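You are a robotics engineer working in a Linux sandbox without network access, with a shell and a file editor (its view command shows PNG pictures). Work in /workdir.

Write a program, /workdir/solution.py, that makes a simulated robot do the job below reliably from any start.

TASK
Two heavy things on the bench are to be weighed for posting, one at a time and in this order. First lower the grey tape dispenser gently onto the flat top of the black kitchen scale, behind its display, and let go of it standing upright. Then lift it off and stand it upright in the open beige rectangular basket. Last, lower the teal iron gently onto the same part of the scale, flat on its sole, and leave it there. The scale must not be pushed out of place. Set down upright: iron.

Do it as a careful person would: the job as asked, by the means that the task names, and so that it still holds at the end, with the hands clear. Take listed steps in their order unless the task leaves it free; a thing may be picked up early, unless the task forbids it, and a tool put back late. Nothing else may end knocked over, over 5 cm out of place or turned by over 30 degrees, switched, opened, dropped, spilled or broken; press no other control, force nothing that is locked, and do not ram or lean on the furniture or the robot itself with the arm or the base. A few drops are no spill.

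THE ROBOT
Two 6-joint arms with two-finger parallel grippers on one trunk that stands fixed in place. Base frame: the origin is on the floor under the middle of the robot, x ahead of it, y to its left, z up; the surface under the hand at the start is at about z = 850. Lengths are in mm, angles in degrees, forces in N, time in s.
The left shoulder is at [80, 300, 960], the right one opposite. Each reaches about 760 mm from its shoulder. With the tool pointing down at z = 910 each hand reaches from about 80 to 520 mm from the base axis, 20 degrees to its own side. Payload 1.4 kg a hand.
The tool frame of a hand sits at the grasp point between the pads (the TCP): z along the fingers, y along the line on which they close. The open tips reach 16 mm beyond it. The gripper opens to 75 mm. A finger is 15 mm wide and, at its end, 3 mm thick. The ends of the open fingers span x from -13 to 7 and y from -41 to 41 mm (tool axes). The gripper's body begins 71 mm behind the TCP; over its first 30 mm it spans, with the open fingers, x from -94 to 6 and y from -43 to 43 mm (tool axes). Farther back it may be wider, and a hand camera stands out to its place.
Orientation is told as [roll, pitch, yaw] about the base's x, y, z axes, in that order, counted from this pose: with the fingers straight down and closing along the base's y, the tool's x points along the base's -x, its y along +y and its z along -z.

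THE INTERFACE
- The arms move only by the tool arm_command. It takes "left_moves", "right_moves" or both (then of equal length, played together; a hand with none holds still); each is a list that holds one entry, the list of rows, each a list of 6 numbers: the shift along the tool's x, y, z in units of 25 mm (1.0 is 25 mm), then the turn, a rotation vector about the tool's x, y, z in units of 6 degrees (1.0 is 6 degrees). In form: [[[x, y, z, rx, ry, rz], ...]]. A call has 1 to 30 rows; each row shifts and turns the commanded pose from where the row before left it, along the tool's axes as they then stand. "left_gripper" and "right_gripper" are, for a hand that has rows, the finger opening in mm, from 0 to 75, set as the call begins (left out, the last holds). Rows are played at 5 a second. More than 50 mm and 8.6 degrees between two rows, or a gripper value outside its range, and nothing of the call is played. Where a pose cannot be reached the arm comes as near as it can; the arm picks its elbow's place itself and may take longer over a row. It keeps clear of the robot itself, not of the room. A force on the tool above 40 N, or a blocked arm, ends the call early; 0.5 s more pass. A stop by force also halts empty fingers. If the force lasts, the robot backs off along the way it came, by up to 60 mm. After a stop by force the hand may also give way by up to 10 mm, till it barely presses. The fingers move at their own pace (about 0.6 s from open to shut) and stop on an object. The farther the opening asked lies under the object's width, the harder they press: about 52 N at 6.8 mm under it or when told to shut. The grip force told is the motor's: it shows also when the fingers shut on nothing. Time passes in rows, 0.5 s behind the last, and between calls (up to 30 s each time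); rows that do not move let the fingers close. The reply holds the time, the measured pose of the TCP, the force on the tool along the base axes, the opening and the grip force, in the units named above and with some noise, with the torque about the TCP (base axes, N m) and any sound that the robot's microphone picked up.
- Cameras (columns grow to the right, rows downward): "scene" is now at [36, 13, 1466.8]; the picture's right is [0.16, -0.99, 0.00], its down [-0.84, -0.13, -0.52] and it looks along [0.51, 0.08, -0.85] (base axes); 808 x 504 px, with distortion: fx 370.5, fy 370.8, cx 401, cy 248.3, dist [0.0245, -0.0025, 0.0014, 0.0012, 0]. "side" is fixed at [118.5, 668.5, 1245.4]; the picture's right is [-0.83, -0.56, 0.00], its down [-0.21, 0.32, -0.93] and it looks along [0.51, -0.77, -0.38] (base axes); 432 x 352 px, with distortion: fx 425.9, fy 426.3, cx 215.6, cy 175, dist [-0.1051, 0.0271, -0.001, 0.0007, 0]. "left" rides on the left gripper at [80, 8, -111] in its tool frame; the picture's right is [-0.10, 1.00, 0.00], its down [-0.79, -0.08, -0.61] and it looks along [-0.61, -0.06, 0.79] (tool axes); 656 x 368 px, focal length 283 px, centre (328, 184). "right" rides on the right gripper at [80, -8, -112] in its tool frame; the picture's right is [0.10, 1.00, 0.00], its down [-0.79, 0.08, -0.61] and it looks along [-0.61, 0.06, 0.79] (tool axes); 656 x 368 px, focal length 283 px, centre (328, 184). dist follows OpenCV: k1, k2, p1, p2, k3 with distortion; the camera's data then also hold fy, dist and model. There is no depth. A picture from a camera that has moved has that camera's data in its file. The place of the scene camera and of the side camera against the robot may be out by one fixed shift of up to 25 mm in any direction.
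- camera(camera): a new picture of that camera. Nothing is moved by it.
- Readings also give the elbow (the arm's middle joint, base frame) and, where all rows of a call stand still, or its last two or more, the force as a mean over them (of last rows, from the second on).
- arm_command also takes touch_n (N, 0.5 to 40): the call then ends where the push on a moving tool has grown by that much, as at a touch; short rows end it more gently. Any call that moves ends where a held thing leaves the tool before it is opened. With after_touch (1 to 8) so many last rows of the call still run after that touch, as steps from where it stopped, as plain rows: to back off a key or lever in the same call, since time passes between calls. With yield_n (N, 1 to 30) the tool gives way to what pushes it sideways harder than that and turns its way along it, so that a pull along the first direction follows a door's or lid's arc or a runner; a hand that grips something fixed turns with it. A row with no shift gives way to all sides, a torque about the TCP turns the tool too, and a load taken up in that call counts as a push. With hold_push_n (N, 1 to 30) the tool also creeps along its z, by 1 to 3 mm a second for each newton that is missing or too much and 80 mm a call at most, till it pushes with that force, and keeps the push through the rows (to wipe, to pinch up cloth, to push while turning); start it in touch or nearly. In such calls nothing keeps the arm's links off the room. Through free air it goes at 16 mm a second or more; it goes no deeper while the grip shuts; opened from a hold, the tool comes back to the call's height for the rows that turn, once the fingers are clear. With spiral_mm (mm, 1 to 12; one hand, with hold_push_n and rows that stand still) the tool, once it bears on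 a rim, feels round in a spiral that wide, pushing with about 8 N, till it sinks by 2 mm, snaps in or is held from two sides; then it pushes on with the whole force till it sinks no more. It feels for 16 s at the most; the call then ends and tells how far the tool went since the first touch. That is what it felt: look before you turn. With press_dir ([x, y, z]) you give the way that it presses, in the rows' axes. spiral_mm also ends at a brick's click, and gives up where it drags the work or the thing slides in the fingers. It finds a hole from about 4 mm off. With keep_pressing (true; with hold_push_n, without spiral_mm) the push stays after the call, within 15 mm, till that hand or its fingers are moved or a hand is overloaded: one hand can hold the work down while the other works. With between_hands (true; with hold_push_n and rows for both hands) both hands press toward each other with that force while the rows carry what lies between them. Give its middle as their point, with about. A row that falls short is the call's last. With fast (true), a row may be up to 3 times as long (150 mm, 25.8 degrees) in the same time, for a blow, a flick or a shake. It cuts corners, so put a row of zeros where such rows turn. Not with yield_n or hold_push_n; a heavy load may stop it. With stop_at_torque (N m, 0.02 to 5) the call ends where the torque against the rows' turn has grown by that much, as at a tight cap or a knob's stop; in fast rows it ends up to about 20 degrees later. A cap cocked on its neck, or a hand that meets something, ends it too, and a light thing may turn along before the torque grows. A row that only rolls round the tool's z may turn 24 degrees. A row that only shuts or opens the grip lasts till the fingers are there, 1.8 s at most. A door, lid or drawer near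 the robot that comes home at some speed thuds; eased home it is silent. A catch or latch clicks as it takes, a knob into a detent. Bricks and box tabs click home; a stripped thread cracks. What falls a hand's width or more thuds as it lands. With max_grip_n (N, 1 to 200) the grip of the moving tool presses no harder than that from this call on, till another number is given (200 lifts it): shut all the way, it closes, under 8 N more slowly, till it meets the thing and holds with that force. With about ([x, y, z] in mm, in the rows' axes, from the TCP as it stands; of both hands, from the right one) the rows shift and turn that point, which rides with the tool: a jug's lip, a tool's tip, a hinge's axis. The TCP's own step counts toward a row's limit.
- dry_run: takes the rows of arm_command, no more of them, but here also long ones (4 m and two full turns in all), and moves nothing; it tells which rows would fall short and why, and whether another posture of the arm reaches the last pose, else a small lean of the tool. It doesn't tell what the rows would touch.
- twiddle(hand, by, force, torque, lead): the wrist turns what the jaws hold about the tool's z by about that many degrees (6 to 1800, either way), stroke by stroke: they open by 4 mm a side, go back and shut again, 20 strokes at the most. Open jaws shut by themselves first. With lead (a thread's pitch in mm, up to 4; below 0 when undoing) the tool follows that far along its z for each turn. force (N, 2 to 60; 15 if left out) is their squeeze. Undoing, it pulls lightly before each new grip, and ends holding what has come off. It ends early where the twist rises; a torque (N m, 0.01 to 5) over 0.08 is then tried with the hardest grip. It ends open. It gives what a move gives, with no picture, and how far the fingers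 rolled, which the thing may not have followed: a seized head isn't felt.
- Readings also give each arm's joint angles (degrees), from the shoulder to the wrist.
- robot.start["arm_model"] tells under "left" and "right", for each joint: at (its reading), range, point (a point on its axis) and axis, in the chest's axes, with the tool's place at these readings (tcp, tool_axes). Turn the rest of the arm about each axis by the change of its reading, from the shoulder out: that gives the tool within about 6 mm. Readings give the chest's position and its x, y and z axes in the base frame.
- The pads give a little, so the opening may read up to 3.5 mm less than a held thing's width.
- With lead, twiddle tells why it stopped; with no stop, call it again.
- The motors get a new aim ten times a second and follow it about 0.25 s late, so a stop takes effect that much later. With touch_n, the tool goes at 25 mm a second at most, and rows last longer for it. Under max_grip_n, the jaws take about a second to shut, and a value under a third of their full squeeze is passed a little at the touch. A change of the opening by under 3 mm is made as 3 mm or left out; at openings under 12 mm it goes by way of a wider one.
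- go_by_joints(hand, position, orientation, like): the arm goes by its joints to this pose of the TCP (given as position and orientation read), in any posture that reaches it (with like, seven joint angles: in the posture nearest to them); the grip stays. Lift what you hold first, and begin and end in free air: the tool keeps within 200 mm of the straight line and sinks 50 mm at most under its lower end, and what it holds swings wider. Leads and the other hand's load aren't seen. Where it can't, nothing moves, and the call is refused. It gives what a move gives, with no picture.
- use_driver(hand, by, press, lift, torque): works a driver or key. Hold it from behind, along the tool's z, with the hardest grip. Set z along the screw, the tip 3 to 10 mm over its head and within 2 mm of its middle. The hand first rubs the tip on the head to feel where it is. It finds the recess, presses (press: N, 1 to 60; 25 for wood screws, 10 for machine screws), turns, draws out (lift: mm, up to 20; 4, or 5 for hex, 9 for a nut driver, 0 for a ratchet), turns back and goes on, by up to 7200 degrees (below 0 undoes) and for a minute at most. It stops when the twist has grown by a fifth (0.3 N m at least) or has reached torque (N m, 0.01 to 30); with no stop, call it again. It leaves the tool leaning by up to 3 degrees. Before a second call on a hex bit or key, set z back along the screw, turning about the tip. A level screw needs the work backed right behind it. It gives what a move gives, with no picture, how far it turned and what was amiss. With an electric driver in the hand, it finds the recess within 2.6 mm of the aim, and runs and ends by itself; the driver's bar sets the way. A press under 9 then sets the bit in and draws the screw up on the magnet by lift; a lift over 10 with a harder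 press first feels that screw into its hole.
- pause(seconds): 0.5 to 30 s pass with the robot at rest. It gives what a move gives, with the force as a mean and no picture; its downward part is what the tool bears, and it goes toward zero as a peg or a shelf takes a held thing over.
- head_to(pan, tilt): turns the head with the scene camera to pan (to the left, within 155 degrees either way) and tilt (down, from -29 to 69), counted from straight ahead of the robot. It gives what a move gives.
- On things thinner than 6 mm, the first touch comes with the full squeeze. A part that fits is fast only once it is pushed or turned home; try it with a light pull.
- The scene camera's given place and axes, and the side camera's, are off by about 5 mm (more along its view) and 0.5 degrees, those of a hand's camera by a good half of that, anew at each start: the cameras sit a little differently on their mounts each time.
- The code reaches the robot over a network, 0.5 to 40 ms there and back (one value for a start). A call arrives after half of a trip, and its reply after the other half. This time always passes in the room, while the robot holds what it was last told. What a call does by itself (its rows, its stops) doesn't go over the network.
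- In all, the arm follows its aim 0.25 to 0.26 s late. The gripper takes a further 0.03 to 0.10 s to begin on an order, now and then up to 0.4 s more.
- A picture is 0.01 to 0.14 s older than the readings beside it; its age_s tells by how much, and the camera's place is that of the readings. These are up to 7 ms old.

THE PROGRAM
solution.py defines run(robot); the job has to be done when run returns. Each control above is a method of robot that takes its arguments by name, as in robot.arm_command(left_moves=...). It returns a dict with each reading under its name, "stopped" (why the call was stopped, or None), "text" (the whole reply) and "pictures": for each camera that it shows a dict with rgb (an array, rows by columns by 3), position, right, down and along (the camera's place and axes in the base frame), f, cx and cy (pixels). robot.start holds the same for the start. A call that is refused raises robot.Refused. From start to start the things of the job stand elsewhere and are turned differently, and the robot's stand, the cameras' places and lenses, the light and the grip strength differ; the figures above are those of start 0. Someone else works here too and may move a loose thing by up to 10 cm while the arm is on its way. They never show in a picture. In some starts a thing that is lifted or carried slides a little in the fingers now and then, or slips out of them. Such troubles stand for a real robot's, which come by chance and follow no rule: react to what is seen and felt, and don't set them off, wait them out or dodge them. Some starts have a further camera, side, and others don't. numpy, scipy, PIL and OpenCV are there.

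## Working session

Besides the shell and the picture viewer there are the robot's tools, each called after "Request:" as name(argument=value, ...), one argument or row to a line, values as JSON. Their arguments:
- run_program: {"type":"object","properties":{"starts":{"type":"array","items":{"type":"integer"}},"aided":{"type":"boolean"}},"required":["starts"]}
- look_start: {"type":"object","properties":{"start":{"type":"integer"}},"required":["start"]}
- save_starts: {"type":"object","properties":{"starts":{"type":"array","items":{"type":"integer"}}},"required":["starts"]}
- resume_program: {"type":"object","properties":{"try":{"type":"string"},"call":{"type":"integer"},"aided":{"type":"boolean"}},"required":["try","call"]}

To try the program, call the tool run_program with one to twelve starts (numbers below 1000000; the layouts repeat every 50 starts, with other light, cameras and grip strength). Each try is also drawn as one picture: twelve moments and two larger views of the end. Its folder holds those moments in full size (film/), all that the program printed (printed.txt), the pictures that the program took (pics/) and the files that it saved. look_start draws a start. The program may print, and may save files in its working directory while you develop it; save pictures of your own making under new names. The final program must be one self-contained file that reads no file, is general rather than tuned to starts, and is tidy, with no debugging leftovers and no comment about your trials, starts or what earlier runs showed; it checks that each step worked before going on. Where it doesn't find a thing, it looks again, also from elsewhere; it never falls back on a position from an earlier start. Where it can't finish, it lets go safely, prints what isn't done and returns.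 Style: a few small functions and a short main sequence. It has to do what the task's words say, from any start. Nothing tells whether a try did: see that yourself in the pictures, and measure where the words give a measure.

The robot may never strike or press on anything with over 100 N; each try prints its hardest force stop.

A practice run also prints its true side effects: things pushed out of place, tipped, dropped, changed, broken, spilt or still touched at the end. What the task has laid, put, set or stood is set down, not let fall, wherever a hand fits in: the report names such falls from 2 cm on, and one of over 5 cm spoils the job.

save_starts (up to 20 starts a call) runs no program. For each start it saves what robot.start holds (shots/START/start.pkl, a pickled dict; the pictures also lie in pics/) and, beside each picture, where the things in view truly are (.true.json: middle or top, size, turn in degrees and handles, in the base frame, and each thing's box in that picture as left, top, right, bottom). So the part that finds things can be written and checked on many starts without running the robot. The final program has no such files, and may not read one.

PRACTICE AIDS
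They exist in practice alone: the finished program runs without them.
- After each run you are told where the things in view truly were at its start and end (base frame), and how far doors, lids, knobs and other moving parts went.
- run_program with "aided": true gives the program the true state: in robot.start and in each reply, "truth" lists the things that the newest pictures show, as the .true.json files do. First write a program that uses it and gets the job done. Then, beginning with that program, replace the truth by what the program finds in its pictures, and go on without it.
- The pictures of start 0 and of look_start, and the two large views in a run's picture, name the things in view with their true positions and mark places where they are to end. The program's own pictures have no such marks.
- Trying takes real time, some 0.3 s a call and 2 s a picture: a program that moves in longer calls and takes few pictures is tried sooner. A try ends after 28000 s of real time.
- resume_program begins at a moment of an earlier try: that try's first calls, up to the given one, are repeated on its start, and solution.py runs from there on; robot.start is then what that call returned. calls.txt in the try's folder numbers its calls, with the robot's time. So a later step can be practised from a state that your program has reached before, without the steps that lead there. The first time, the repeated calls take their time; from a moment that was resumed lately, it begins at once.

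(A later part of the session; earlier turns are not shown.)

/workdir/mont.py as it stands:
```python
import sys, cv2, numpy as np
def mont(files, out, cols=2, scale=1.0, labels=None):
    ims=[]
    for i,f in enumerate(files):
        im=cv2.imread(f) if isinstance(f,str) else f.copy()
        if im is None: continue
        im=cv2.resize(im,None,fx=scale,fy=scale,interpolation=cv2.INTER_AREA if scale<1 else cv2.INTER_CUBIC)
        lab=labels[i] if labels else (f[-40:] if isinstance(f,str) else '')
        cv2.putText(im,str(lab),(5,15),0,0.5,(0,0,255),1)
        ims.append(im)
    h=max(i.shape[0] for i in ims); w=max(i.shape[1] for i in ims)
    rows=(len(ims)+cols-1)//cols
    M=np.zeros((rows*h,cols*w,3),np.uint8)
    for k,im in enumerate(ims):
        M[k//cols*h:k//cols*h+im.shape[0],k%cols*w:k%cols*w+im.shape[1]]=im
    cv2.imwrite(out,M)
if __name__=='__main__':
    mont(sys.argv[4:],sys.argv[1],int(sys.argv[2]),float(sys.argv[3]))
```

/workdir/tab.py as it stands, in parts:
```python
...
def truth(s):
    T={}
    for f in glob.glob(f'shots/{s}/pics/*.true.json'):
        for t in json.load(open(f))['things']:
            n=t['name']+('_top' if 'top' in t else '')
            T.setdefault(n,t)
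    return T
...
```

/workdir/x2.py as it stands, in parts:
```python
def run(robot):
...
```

```bash
cd /workdir; cat > vis.py <<'E'
import cv2, numpy as np
from scipy.spatial import ConvexHull
from scipy.spatial.transform import Rotation as Rot
from scipy import ndimage

def frame(p=(0,0,0),R=np.eye(3)):
    T=np.eye(4); T[:3,:3]=R; T[:3,3]=p; return T
def inv(T): return np.linalg.inv(T)
def apply(T,P): return np.asarray(P,float)@T[:3,:3].T+T[:3,3]
def stand(x,y,z,yaw): return frame((x,y,z),Rot.from_euler('z',yaw,degrees=True).as_matrix())
class Part:
    def __init__(s,colour,pts):
        pts=np.array(pts,float); h=ConvexHull(pts)
        s.colour=colour; s.pts=pts[h.vertices]; s.planes=np.unique(h.equations.round(5),axis=0)
def slab(profile,y0,y1): return [(x,y,z) for x,z in profile for y in (y0,y1)]
def disc(x,z,r,n=20):
    a=np.arange(n)*2*np.pi/n; return list(zip(x+r*np.cos(a),z+r*np.sin(a)))
def box(x0,x1,y0,y1,z0,z1): return [(x,y,z) for x in (x0,x1) for y in (y0,y1) for z in (z0,z1)]
def rounded(hx,hy,r,z):
    return [(sx*(hx-r+r*np.cos(a)),sy*(hy-r+r*np.sin(a)),z) for sx in (1,-1) for sy in (1,-1) for a in np.linspace(0,np.pi/2,5)]
def ball(c,r):
    k=np.arange(80)+.5; z=1-k/40; a=k*2.39996
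    return list(np.array(c)+r*np.c_[np.sqrt(1-z*z)*np.cos(a),np.sqrt(1-z*z)*np.sin(a),z])
class View:
    def __init__(s,pic):
        s.K=np.array([[pic['f'],0,pic['cx']],[0,pic.get('fy',pic['f']),pic['cy']],[0,0,1]],float)
        s.rgb=np.ascontiguousarray(pic['rgb'])
        if 'dist' in pic: s.rgb=cv2.undistort(s.rgb,s.K,np.array(pic['dist'],float))
        R=Rot.from_matrix(np.array([pic['right'],pic['down'],pic['along']]).T).as_matrix()
        s.T=frame(pic['position'],R)
    def pix(s,Pc):
        return Pc[...,:2]/np.maximum(Pc[...,2:],1)*np.diag(s.K)[:2]+s.K[:2,2]
    def project(s,P): return s.pix(apply(inv(s.T),P))
    def rays(s,uv):
        d=(np.asarray(uv,float)-s.K[:2,2])/np.diag(s.K)[:2]; return np.c_[d,np.ones(len(d))]
    def on_plane(s,uv,z):
        d=s.rays(uv)@s.T[:3,:3].T; return s.T[:3,3]+d*((z-s.T[2,3])/d[:,2:])
def cast(parts,C,rays):
    """C: object in camera. index of first part hit, depth"""
    o=inv(C)[:3,3]; d=rays@C[:3,:3]
    depth=np.full(len(d),np.inf); idx=np.full(len(d),-1)
    for i,p in enumerate(parts):
        den=d@p.planes[:,:3].T; t=-(p.planes[:,:3]@o+p.planes[:,3])/np.where(den==0,1e-9,den)
        tin=np.where(den<0,t,0).max(1); tout=np.where(den>=0,t,np.inf).min(1)
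        hit=(tin<tout)&(tin>0)&(tin<depth); depth[hit]=tin[hit]; idx[hit]=i
    return idx,depth
def outline(view,parts,C,gap=3.0):
    P=[];N=[];I=[]
    for i,p in enumerate(parts):
        V=apply(C,p.pts)
        if V[:,2].min()<8: continue
        uv=view.pix(V); h=cv2.convexHull(uv.astype(np.float32),returnPoints=False)[:,0]
        a,b=h,np.roll(h,-1); e=uv[b]-uv[a]; L=np.linalg.norm(e,axis=1)+1e-9; cum=np.r_[0,np.cumsum(L)]
        s=np.arange(gap/2,cum[-1],gap); k=np.searchsorted(cum,s)-1; t=((s-cum[k])/L[k])[:,None]
        za,zb=V[a[k],2:],V[b[k],2:]; t=t*za/(t*za+(1-t)*zb)
        P.append(V[a[k]]*(1-t)+V[b[k]]*t); N.append((e/L[:,None])[k][:,::-1]*[1,-1]); I.append(np.full(len(s),i))
    if not P: return np.zeros((0,3)),np.zeros((0,2)),np.zeros(0,int),np.zeros(0,int)
    P,N,I=map(np.concatenate,(P,N,I)); uv=view.pix(P)
    H,W=view.rgb.shape[:2]; m=(uv[:,0]>3)&(uv[:,0]<W-4)&(uv[:,1]>3)&(uv[:,1]<H-4)
    P,N,I,uv=P[m],N[m],I[m],uv[m]
    inner,_=cast(parts,C,view.rays(uv-.5*N)); outer,_=cast(parts,C,view.rays(uv+.8*N))
    m=(inner==I)
    return P[m],N[m],I[m],outer[m]
def draw(view,parts,T,img=None,s=1,col=(255,0,0),allp=False):
    img=cv2.resize(view.rgb,None,fx=s,fy=s,interpolation=cv2.INTER_CUBIC) if img is None else img
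    P,N,I,O=outline(view,parts,inv(view.T)@T,gap=3/s)
    for p,i,o in zip(view.pix(P),I,O):
        if allp or o<0 or parts[o].colour!=parts[i].colour:
            u,v=((p+.5)*s-.5).round().astype(int); img[v,u]=col
    return img
E
cat > models.py <<'E'
from vis import *
def dispenser(q=None):
    q=dict(dict(tw=-62,th=56,k1x=-48,k1z=36,k2x=-35,dz=30,k3x=0,h0=28,h1=40,hz=44,rz=26,rx=33,rr=30,hr=15,hy=21,ry=9.5,yi=20,fl=14,tx=-58,tz=54,bz=22),**(q or {})); g=type('G',(),q)
    def plate(prof,y0,y1): return slab(prof,y0,y1)
    P=[]
    for y0,y1 in ((g.yi,29),(-29,-g.yi)):
        P+=[Part('grey',plate([(-75,0),(-75,g.th),(g.tw,g.th),(g.k1x,g.k1z),(g.k1x,0)],y0,y1)),
            Part('grey',plate([(-75,0),(-75,g.k1z),(g.k1x,g.k1z),(g.k2x,g.dz),(g.k2x,0)],y0,y1)),
            Part('grey',plate([(-75,0),(-75,g.dz),(g.h0,g.dz),(g.h0,0)],y0,y1)),
            Part('grey',plate([(g.k3x,0),(g.k3x,g.dz),(g.h0,g.hz),(g.h1,g.hz),(75,g.rz),(75,0)],y0,y1))]
    P+=[Part('grey',box(-74,74,-28,28,0,g.fl)),Part('grey',box(-74,g.tx,-28,28,0,g.tz)),Part('grey',box(66,74,-28,28,0,g.bz)),
        Part('tape',slab(disc(g.rx,72-g.rr,g.rr),-g.ry,g.ry)),Part('tape',slab([(-68,g.tz+1),(-68,g.tz+.5),(g.rx-5,71.5),(g.rx-5,71)],-g.ry,g.ry)),
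        Part('black',slab(disc(g.rx,72-g.rr,g.hr,12),-g.hy,g.hy))]
    return P
def scale(q=None):
    q=dict(dict(r=18,dx0=-98,dx1=-68,dy=32,z0=4),**(q or {})); g=type('G',(),q)
    return [Part('black',rounded(110,85,g.r,18)+rounded(110,85,g.r,g.z0)),Part('lcd',box(g.dx0,g.dx1,-g.dy,g.dy,17,18.3))]
E
cat > data.py <<'E'
import pickle,glob,numpy as np,json
from vis import *
from kin import *
def load(run):
    """yields (camera name, View, last readings)"""
    log=pickle.load(open(run+'/log.pkl','rb')); out=[]; last=None
    for r in log:
        if 't' in r: last=r
        for c,p in r.get('pictures',{}).items():
            v=View(p); v.name=c; v.read=last; v.truth={t['name']:t for t in r.get('truth',[]) if 'centre' in t}; v.first=r is log[0]; v.run=run
            out.append(v)
    if run.endswith('004_start0'):
        from tab import truth
        for v in out: v.truth=truth(0)
    allT={}
    for v in out: allT.update({k:x for k,x in v.truth.items() if k not in allT}); v.truth=dict(allT,**v.truth)
    return out
def tpose(v,n):
    t=v.truth[n]; return stand(t['centre'][0],t['centre'][1],850,t['yaw']+(90 if n=='kitchen scale' else 0))
def allviews(): return [v for r in ['runs/004_start0']+sorted(glob.glob('runs/005_*')) for v in load(r) if not v.first]
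E
python3 - <<'E'
from data import *
from models import *
from mont import mont
D,S=dispenser(),scale()
ims=[]
for r in ['runs/005_start1','runs/005_start4','runs/005_start6']:
  for v in load(r):
    if v.name=='left' and not v.first:
        im=draw(v,D,tpose(v,'tape dispenser')); im=draw(v,S,tpose(v,'kitchen scale'),im); ims.append(im[...,::-1])
mont(ims[:12],'tmp/m1.png',3,1)
E
```

```text
(no output)
```

View /workdir/tmp/m1.png

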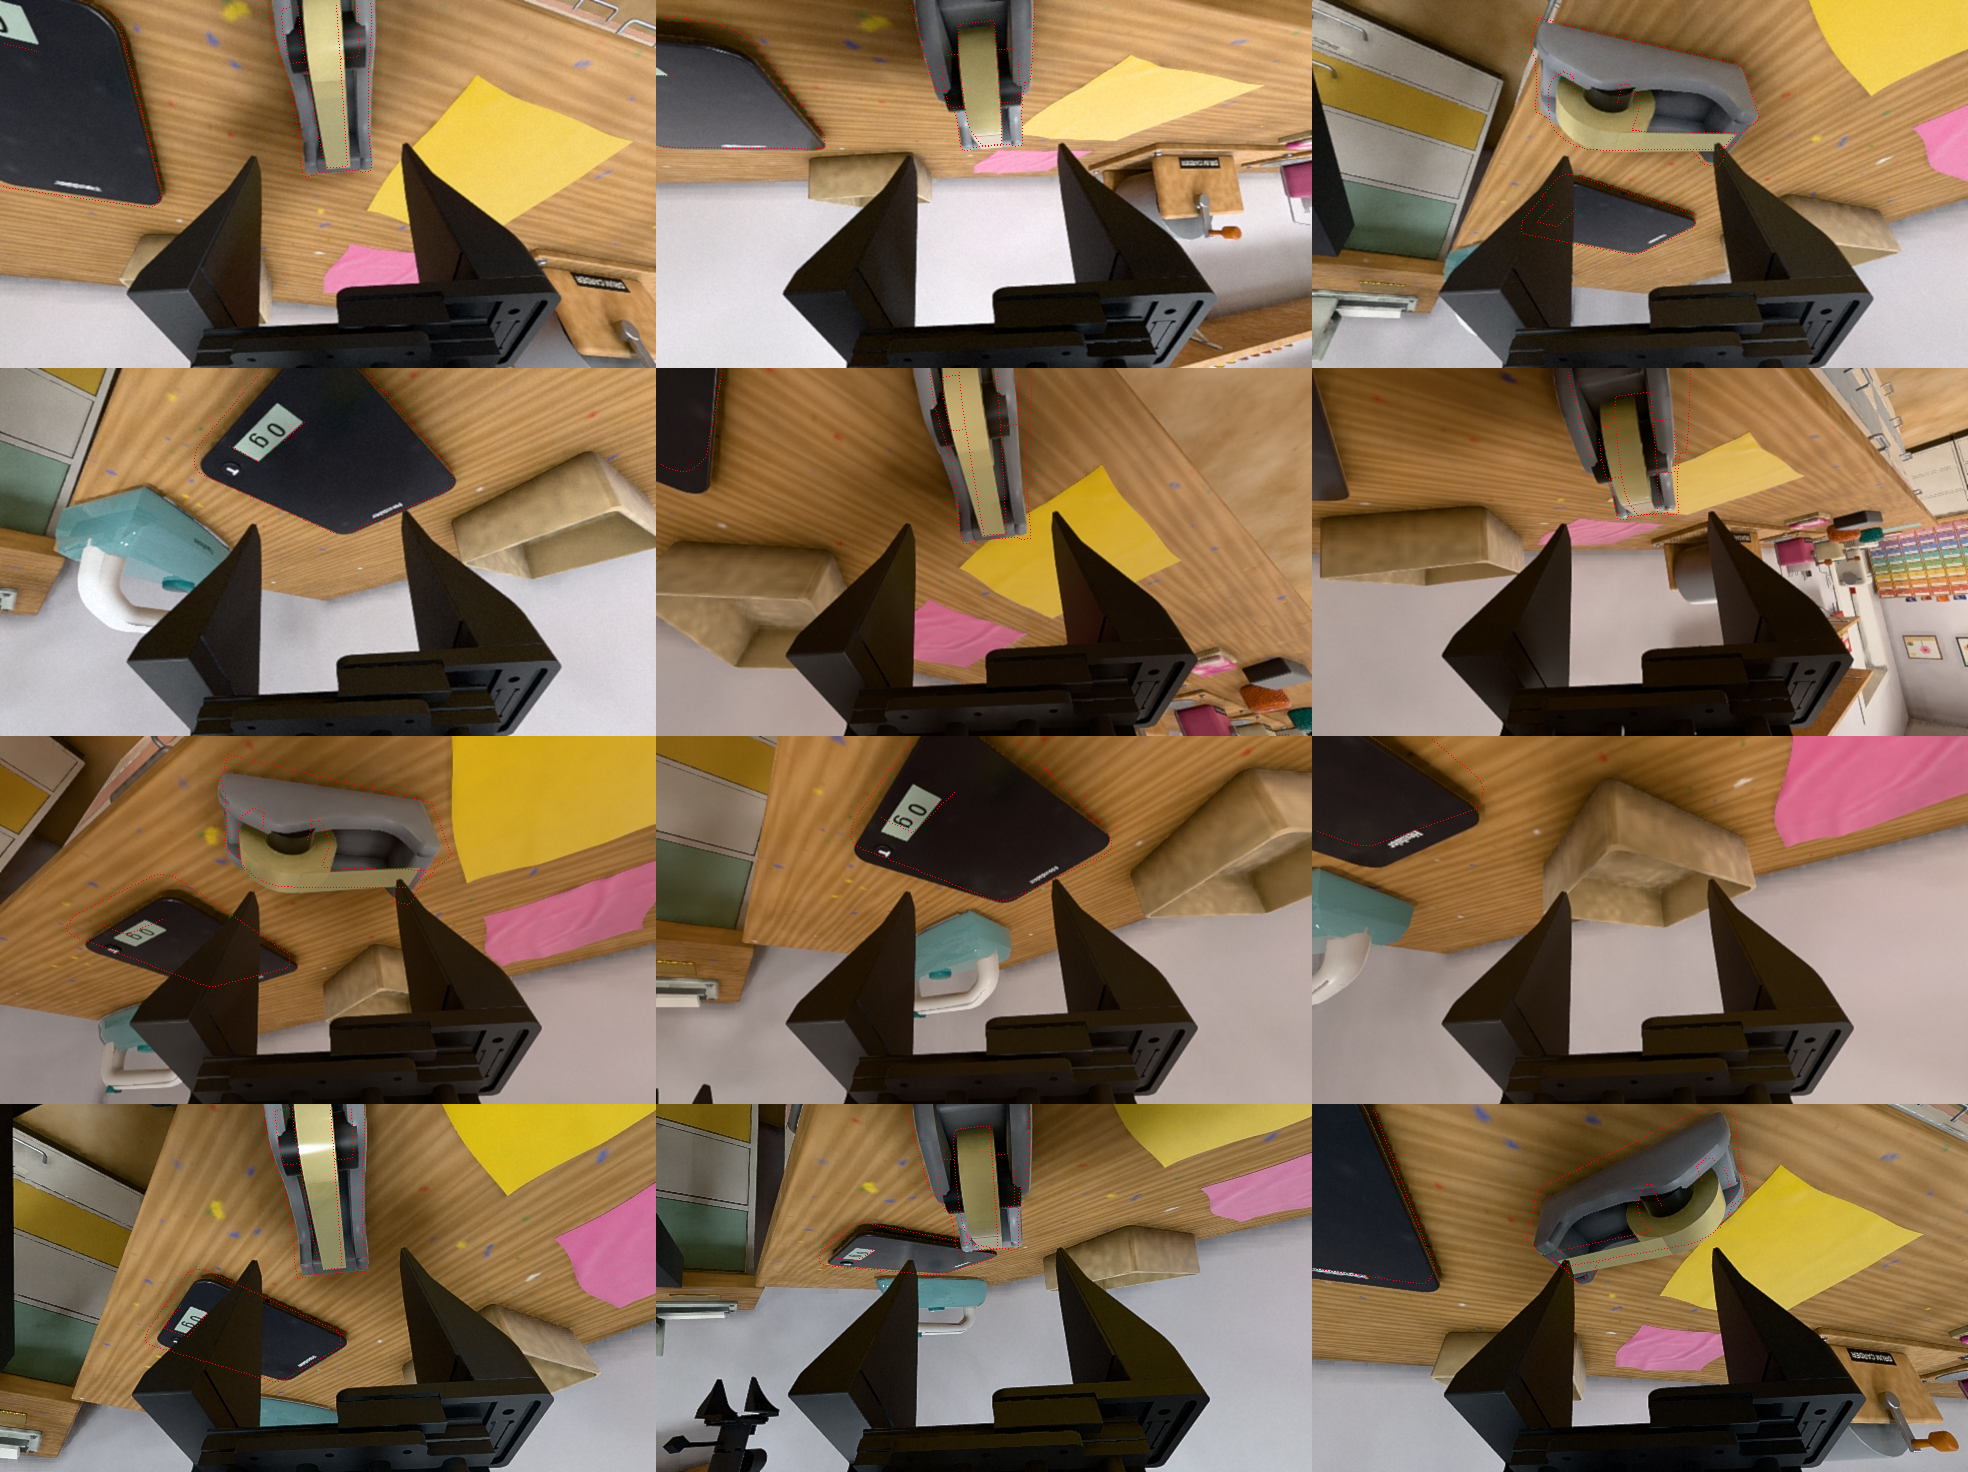

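```bash
cd /workdir; cat >> models.py <<'E'
def iron(q=None):
    q=dict(dict(hr=14,hz=129,f0=-62,f1=-52,r0=108,r1=98,r2=75,r1z=108,f2=-35,f1z=118,top=70,nose=30,heel=62,wt=.72,side=25),**(q or {})); g=type('G',(),q)
    xs=[-140,-110,-70,-20,40,90,140]; ws=[3,22,40,52,57.5,57,52]
    tops=[g.nose,45,60,g.top,g.top,g.top-2,g.heel]
    pts=[]
    for x,w,t in zip(xs,ws,tops):
        for s in (1,-1): pts+=[(x,s*w,4),(x,s*w,g.side),(x*.95,s*w*g.wt,t)]
    line=[(g.f0,0,55),(g.f1,0,g.f1z),(g.f2,0,g.hz),(g.r2,0,g.hz),(g.r1,0,g.r1z),(g.r0,0,55)]
    return [Part('teal',pts)]+[Part('white',ball(a,g.hr)+ball(b,g.hr)) for a,b in zip(line,line[1:])]
def basket(q=None):
    q=dict(dict(r=10,t=6,inset=0),**(q or {})); g=type('G',(),q)
    return [Part('beige',box(-94,94,-79,79,0,6))]+[Part('beige',box(*b,0,70)) for b in [(-100,-94,-82,82),(94,100,-82,82),(-97,97,-85,-79),(-97,97,79,85)]]
E
python3 - <<'E'
from data import *
from models import *
from mont import mont
I=iron();B=basket();D=dispenser();S=scale()
ims=[]
for v in allviews():
    if v.name=='right' and len(ims)<30:
        im=draw(v,I,tpose(v,'iron'),s=1); ims.append(im[...,::-1])
print(len(ims))
mont([ims[i] for i in [0,1,4,5,6,7,8,9,10,11,12,13]],'tmp/m1.png',3,1)
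E
```

```text
23
```

View /workdir/tmp/m1.png

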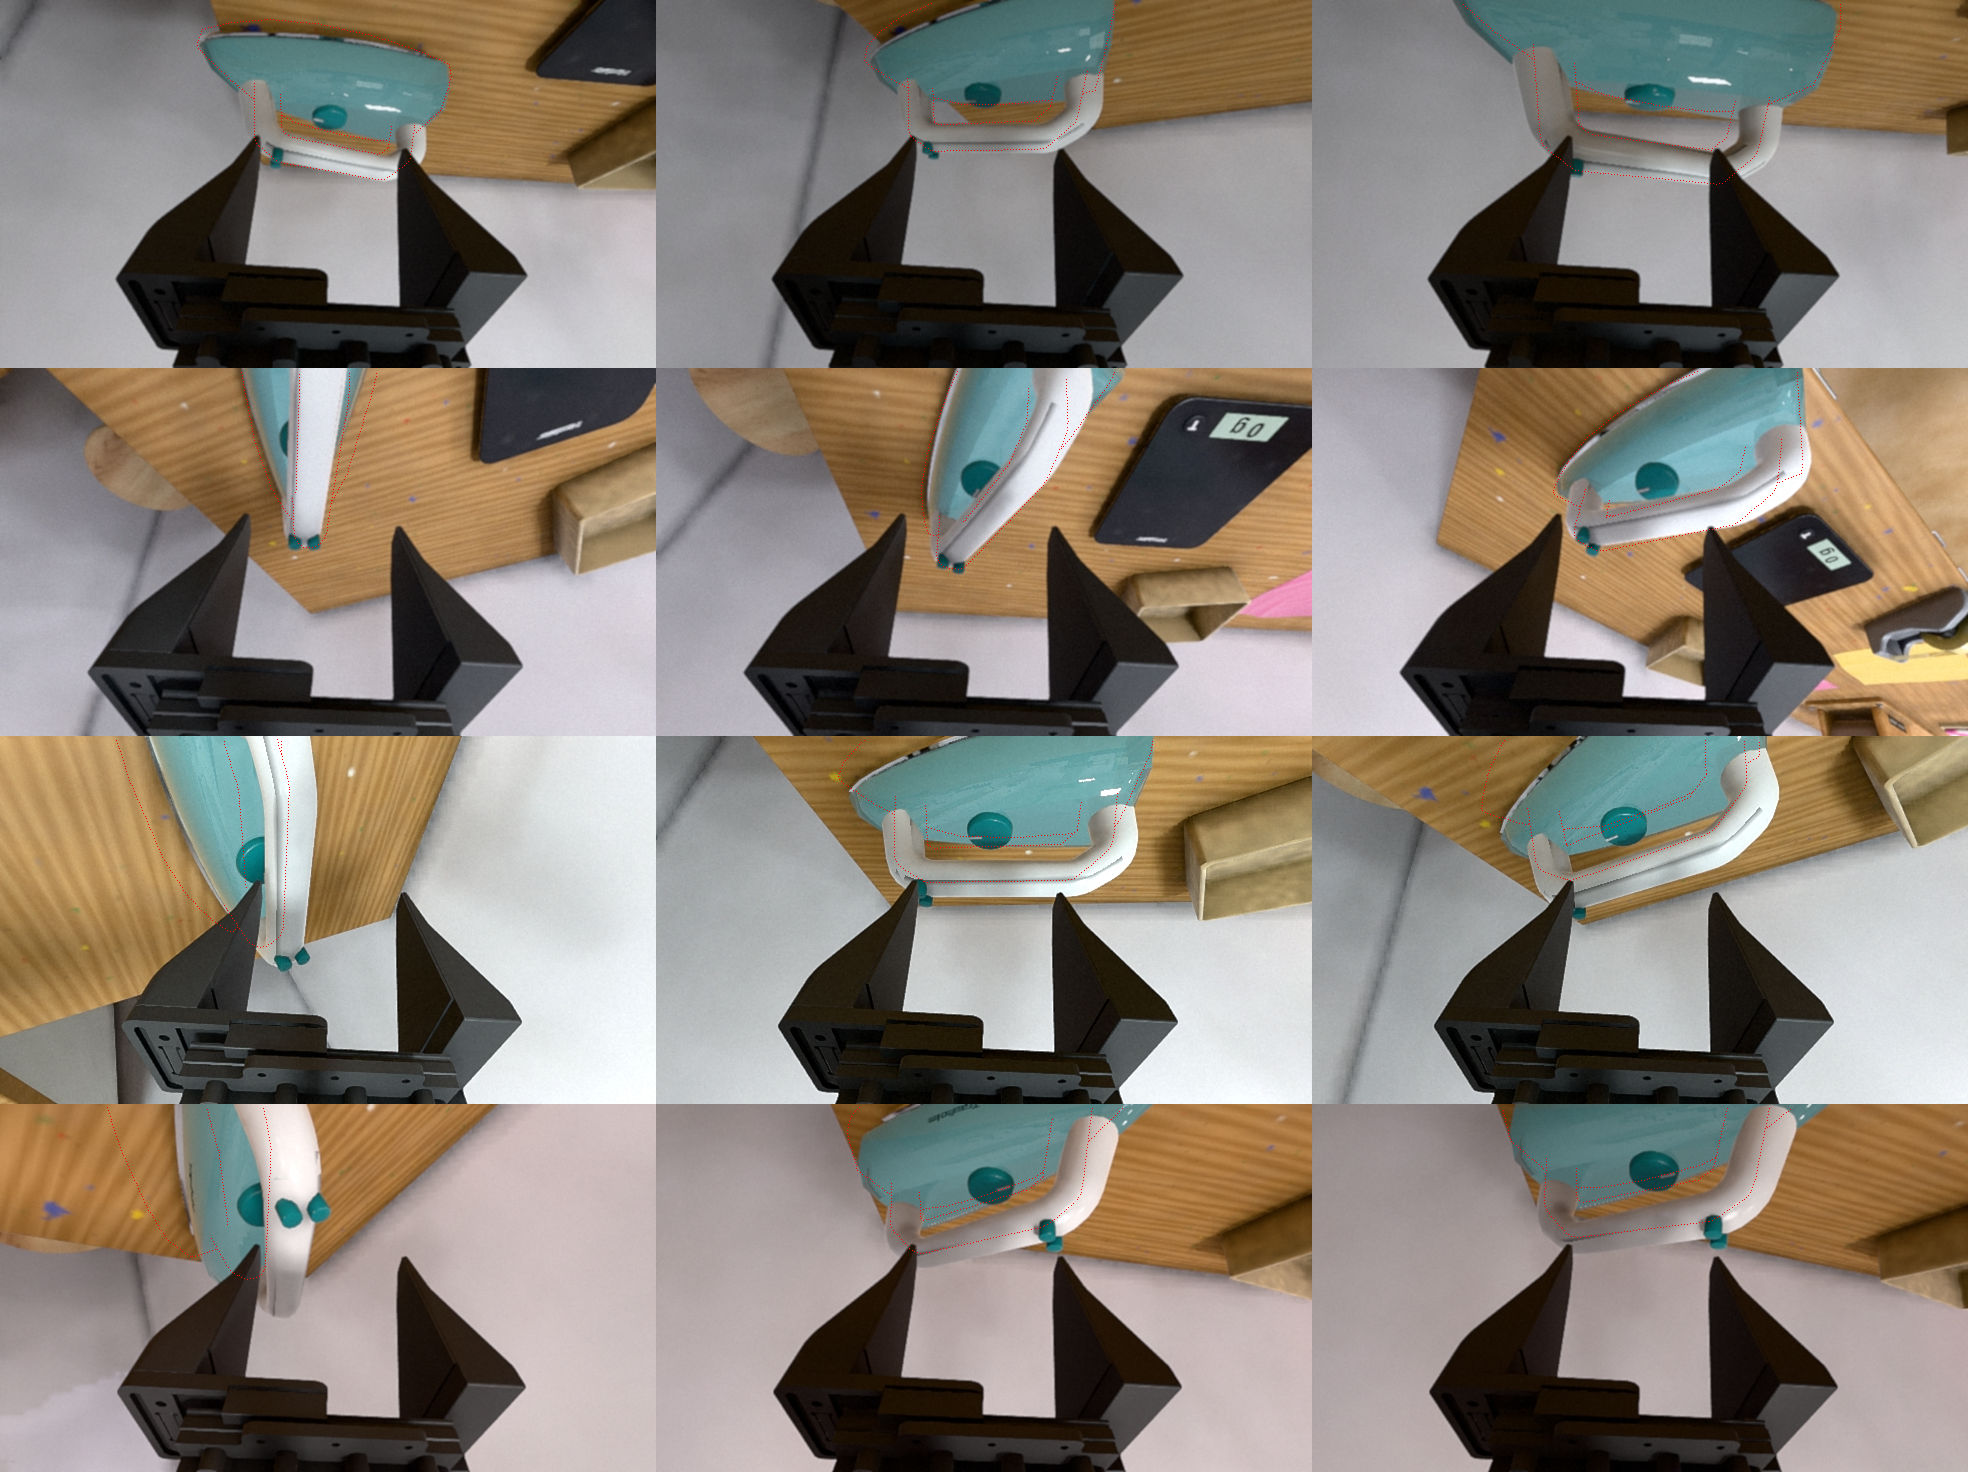

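```bash
cd /workdir; cat > cstat.py <<'E'
from data import *
from models import *
M={'tape dispenser':dispenser(),'kitchen scale':scale(),'iron':iron(),'scrap basket':basket()}
def feats(rgb):
    l=np.log(cv2.GaussianBlur(rgb.astype(np.float32),(0,0),.8)+6)
    return np.dstack([l[...,0]-l[...,1],l[...,1]-l[...,2],l.mean(2)])
def wood(F):
    m=(F[...,0]>.12)&(F[...,0]<.6)&(F[...,1]>.3)&(F[...,1]<1.1)&(F[...,2]>4.0)
    return np.median(F[m],0),m.mean()
if __name__=='__main__':
  np.set_printoptions(precision=2,suppress=True,linewidth=200)
  acc={}
  for v in allviews():
    if v.name=='side': continue
    F=feats(v.rgb); w,fr=wood(F); H,W=F.shape[:2]
    if fr<.08: continue
    acc.setdefault('wood',[]).append(w)
    uv=np.mgrid[0:W:2,0:H:2].reshape(2,-1).T
    for n,P in M.items():
        if n not in v.truth: continue
        idx,d=cast(P,inv(v.T)@tpose(v,n),v.rays(uv))
        for c in set(p.colour for p in P):
            m=np.isin(idx,[i for i,p in enumerate(P) if p.colour==c])
            if v.name!='scene': m&=uv[:,1]<135
            if m.sum()<(60 if v.name=='scene' else 300): continue
            x=F[uv[m,1],uv[m,0]]; acc.setdefault(n[:4]+c,[]).append(np.r_[np.median(x,0),np.median(x,0)-w])
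  for k,a in acc.items():
    a=np.array(a); print(k,len(a),*[np.percentile(a,q,axis=0) for q in (5,50,95)])
E
python3 cstat.py; python3 mont.py tmp/m1.png 2 1 $(for d in runs/005_*; do ls $d/pics/*_scene.png | tail -1; done)
```

```text
wood 65 [0.23 0.42 4.49] [0.28 0.5  4.71] [0.35 0.62 4.93]
tapetape 31 [ 0.02  0.28  4.29 -0.24 -0.32 -0.4 ] [ 0.08  0.39  4.8  -0.2  -0.12  0.14] [ 0.15  0.48  5.13 -0.16 -0.02  0.29]
tapegrey 35 [-0.04 -0.03  3.97 -0.28 -0.56 -0.74] [ 0.06  0.03  4.49 -0.24 -0.47 -0.22] [ 0.2   0.33  4.81 -0.13 -0.16  0.02]
kitclcd 20 [-0.12 -0.05  3.75 -0.4  -0.59 -0.86] [-0.07  0.06  4.47 -0.37 -0.48 -0.08] [ 0.11  0.13  5.07 -0.21 -0.38  0.31]
kitcblack 42 [-0.08 -0.17  3.22 -0.36 -0.72 -1.37] [ 0.03 -0.06  3.57 -0.24 -0.56 -1.16] [ 0.32  0.2   4.28 -0.   -0.46 -0.53]
ironwhite 32 [-0.28 -0.02  4.74 -0.57 -0.6   0.12] [ 0.01  0.01  5.03 -0.28 -0.51  0.45] [ 0.07  0.09  5.44 -0.23 -0.41  0.66]
ironteal 35 [-0.41 -0.03  4.54 -0.68 -0.62 -0.05] [-0.31  0.01  4.77 -0.61 -0.5   0.09] [ 0.09  0.16  5.   -0.21 -0.29  0.2 ]
scrabeige 36 [ 0.13  0.32  4.16 -0.13 -0.22 -0.49] [ 0.2   0.39  4.63 -0.08 -0.11 -0.03] [0.36 0.79 4.92 0.03 0.28 0.11]
tapeblack 13 [-0.05 -0.01  3.36 -0.3  -0.52 -1.53] [ 0.01  0.08  4.   -0.24 -0.38 -0.78] [ 0.18  0.36  4.98 -0.13 -0.14  0.25]
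```

View /workdir/tmp/m1.png

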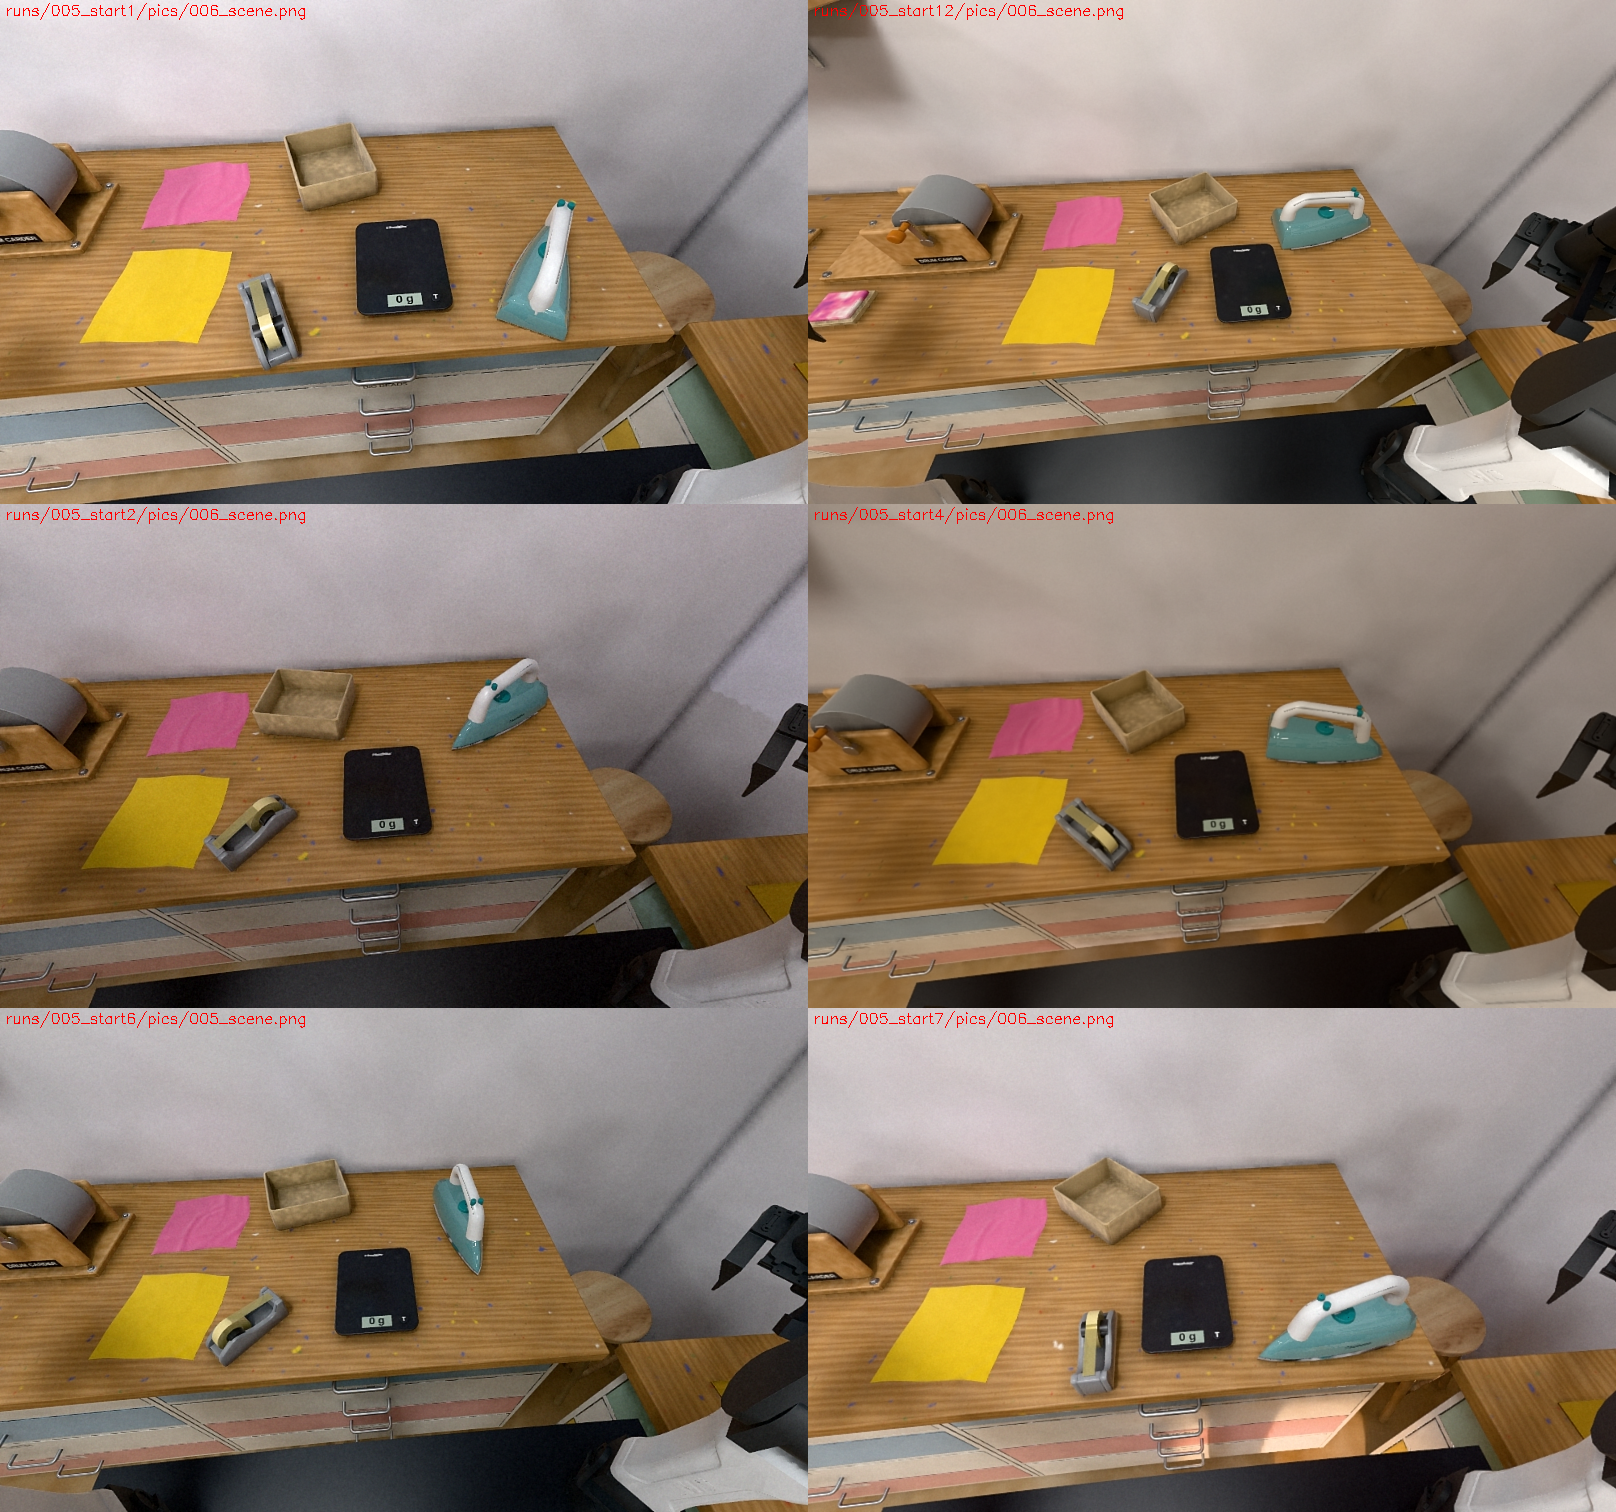

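```bash
cd /workdir; cat >> vis.py <<'E'

COLOURS={ # log(R/G), log(G/B), log brightness, relative to the wood; then spreads
 'wood':(0,0,0,.04,.09,.45),'shade':(.05,.1,-.8,.07,.2,.4),'beige':(-.09,-.13,-.05,.035,.075,.4),'tape':(-.2,-.11,.1,.045,.09,.4),
 'grey':(-.28,-.52,-.2,.06,.09,.33),'black':(-.24,-.48,-1.35,.11,.22,.33),'white':(-.27,-.5,.5,.06,.08,.25),
 'teal':(-.65,-.5,0,.14,.08,.4),'yellow':(-.12,.95,0,.08,.35,.4),'pink':(.35,-.8,.3,.15,.15,.4)}
NAMES=list(COLOURS)
def classify(view):
    l=np.log(cv2.GaussianBlur(view.rgb.astype(np.float32),(0,0),.7)+6)
    F=np.dstack([l[...,0]-l[...,1],l[...,1]-l[...,2],l.mean(2)])
    m=(np.abs(F[...,0]-.33)<.17)&(np.abs(F[...,1]-.65)<.33)&(F[...,2]>3.9)
    ref=np.median(F[m],0) if m.mean()>.03 else np.array([.28,.5,4.7])
    F=F-ref.astype(np.float32); view.F=F
    C=np.array(list(COLOURS.values()),np.float32)
    P=np.array([(1+(((F-c[:3])/c[3:])**2).sum(2)/6)**-4.5/c[3:].prod()**.5 for c in C])
    view.prob=P/P.sum(0); return view.prob
def sample(img,uv):
    return cv2.remap(img,uv[...,0].astype(np.float32),uv[...,1].astype(np.float32),cv2.INTER_LINEAR,borderMode=cv2.BORDER_REPLICATE)
def chance(view,colour):
    if not hasattr(view,'prob'): classify(view)
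    mix={'lcd':('white','grey','teal'),'grey':('grey','white'),'metal':('white','grey')}.get(colour,(colour,))
    return sum(view.prob[NAMES.index(c)] for c in mix)
def edges(view,parts,T,reach,hide=None,fine=False):
    """outline points (camera frame), normals, offsets along them to the seen edge, weights"""
    P,N,I,O=outline(view,parts,inv(view.T)@T,gap=2.5)
    col=np.array([p.colour for p in parts]+['']); m=col[I]!=col[O]
    if hide is not None:
        u=view.pix(P).round().astype(int); m&=~hide[u[:,1],u[:,0]]
    P,N,I,O=P[m],N[m],I[m],O[m]
    if not len(P): return P,N,np.zeros(0),np.zeros(0),I
    s=np.arange(-2.5*reach-3,2.5*reach+3.01,.5); uv=view.pix(P)[:,None]+s[None,:,None]*N[:,None]
    prof=np.zeros(uv.shape[:2],np.float32)
    for c in set(col[I]):
        k=col[I]==c; prof[k]=sample(chance(view,c),uv[k])
    w=2.0 if reach<3 else 3.0
    k=np.arange(-int(w*2),int(w*2)+1); kern=-np.sign(k)*(1-np.abs(k)/(w*2+1.5)); kern/=kern.clip(0).sum()
    step=ndimage.correlate1d(prof,kern,axis=1,mode='nearest').clip(0)
    like=step**4
    if fine:
        g=np.linalg.norm(np.gradient(sample(view.rgb.astype(np.float32),uv),axis=1),axis=2)
        like=step**2*(g/(g.max(1,keepdims=True)+2))**4*step.max(1,keepdims=True)**2
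    if hide is not None: like*=sample(hide.astype(np.float32),uv)<.5
    like=like*np.exp(-.5*(s/reach)**2); tot=like.sum(1)
    best=s[like.argmax(1)]; near=like*(np.abs(s-best[:,None])<2.1)
    d=(near*s).sum(1)/(near.sum(1)+1e-9)
    return P,N,d,like.max(1)/(like.max(1)+.03),I
def fit(view,things,pivot,sigma,reaches=(8,6,4,3,2,1.5,1.5),hide=None):
    """one rigid correction E (base frame) for all things; returns E, share of outline matched"""
    x=np.zeros(6); Rc=view.T[:3,:3]; sig=np.array(sigma,float)*np.r_[1,1,1,[np.pi/180]*3]
    def corr(x): R=Rot.from_rotvec(x[3:]).as_matrix(); return frame(pivot+x[:3]-R@pivot,R)
    pivot=np.array(pivot,float)
    for reach in reaches:
        E=corr(x)
        P,N,d,w=[np.concatenate(a) for a in list(zip(*[edges(view,parts,E@T,reach,hide,reach<2) for parts,T in things]))[:4]]
        if len(P)<10: return E,0.0,9
        f=np.diag(view.K)[:2]
        g=np.c_[N*f,-(N*f*P[:,:2]).sum(1)/P[:,2]]/P[:,2:]@Rc.T
        J=np.c_[g,np.cross(apply(view.T,P)-pivot-x[:3],g)]
        dx=np.zeros(6); noise=3*max(1,reach/2)
        for _ in range(6):
            r=d-J@dx; W=w/(1+(r/(.6*reach))**2)/noise**2
            dx=np.linalg.solve(J.T@(J*W[:,None])+np.diag(sig**-2),J.T@(W*d)-x/sig**2)
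        x=x+dx
    r=d-J@dx
    return corr(x),float(np.mean(w*(np.abs(r)<1.5))),float(np.sqrt(np.average(np.minimum(r**2,4),weights=w+1e-6)))
E
cat > showc.py <<'E'
from data import *
PAL=np.array([(200,140,70),(120,70,20),(255,230,190),(160,255,0),(120,120,255),(0,0,0),(255,255,255),(0,200,200),(255,255,0),(255,0,200)],np.float32)
def cls(v): return np.tensordot(classify(v),PAL,(0,0)).astype(np.uint8)
if __name__=='__main__':
    from mont import mont
    V=allviews(); S=[v for v in V if v.name=='scene']; L=[v for v in V if v.name=='left']; R=[v for v in V if v.name=='right']
    mont([cls(v)[60:428,76:732,::-1] for v in S[3:10]]+[cls(v)[...,::-1] for v in L[7::6]+R[5::6]],'tmp/m1.png',3,.85)
E
python3 showc.py
```

```text
(no output)
```

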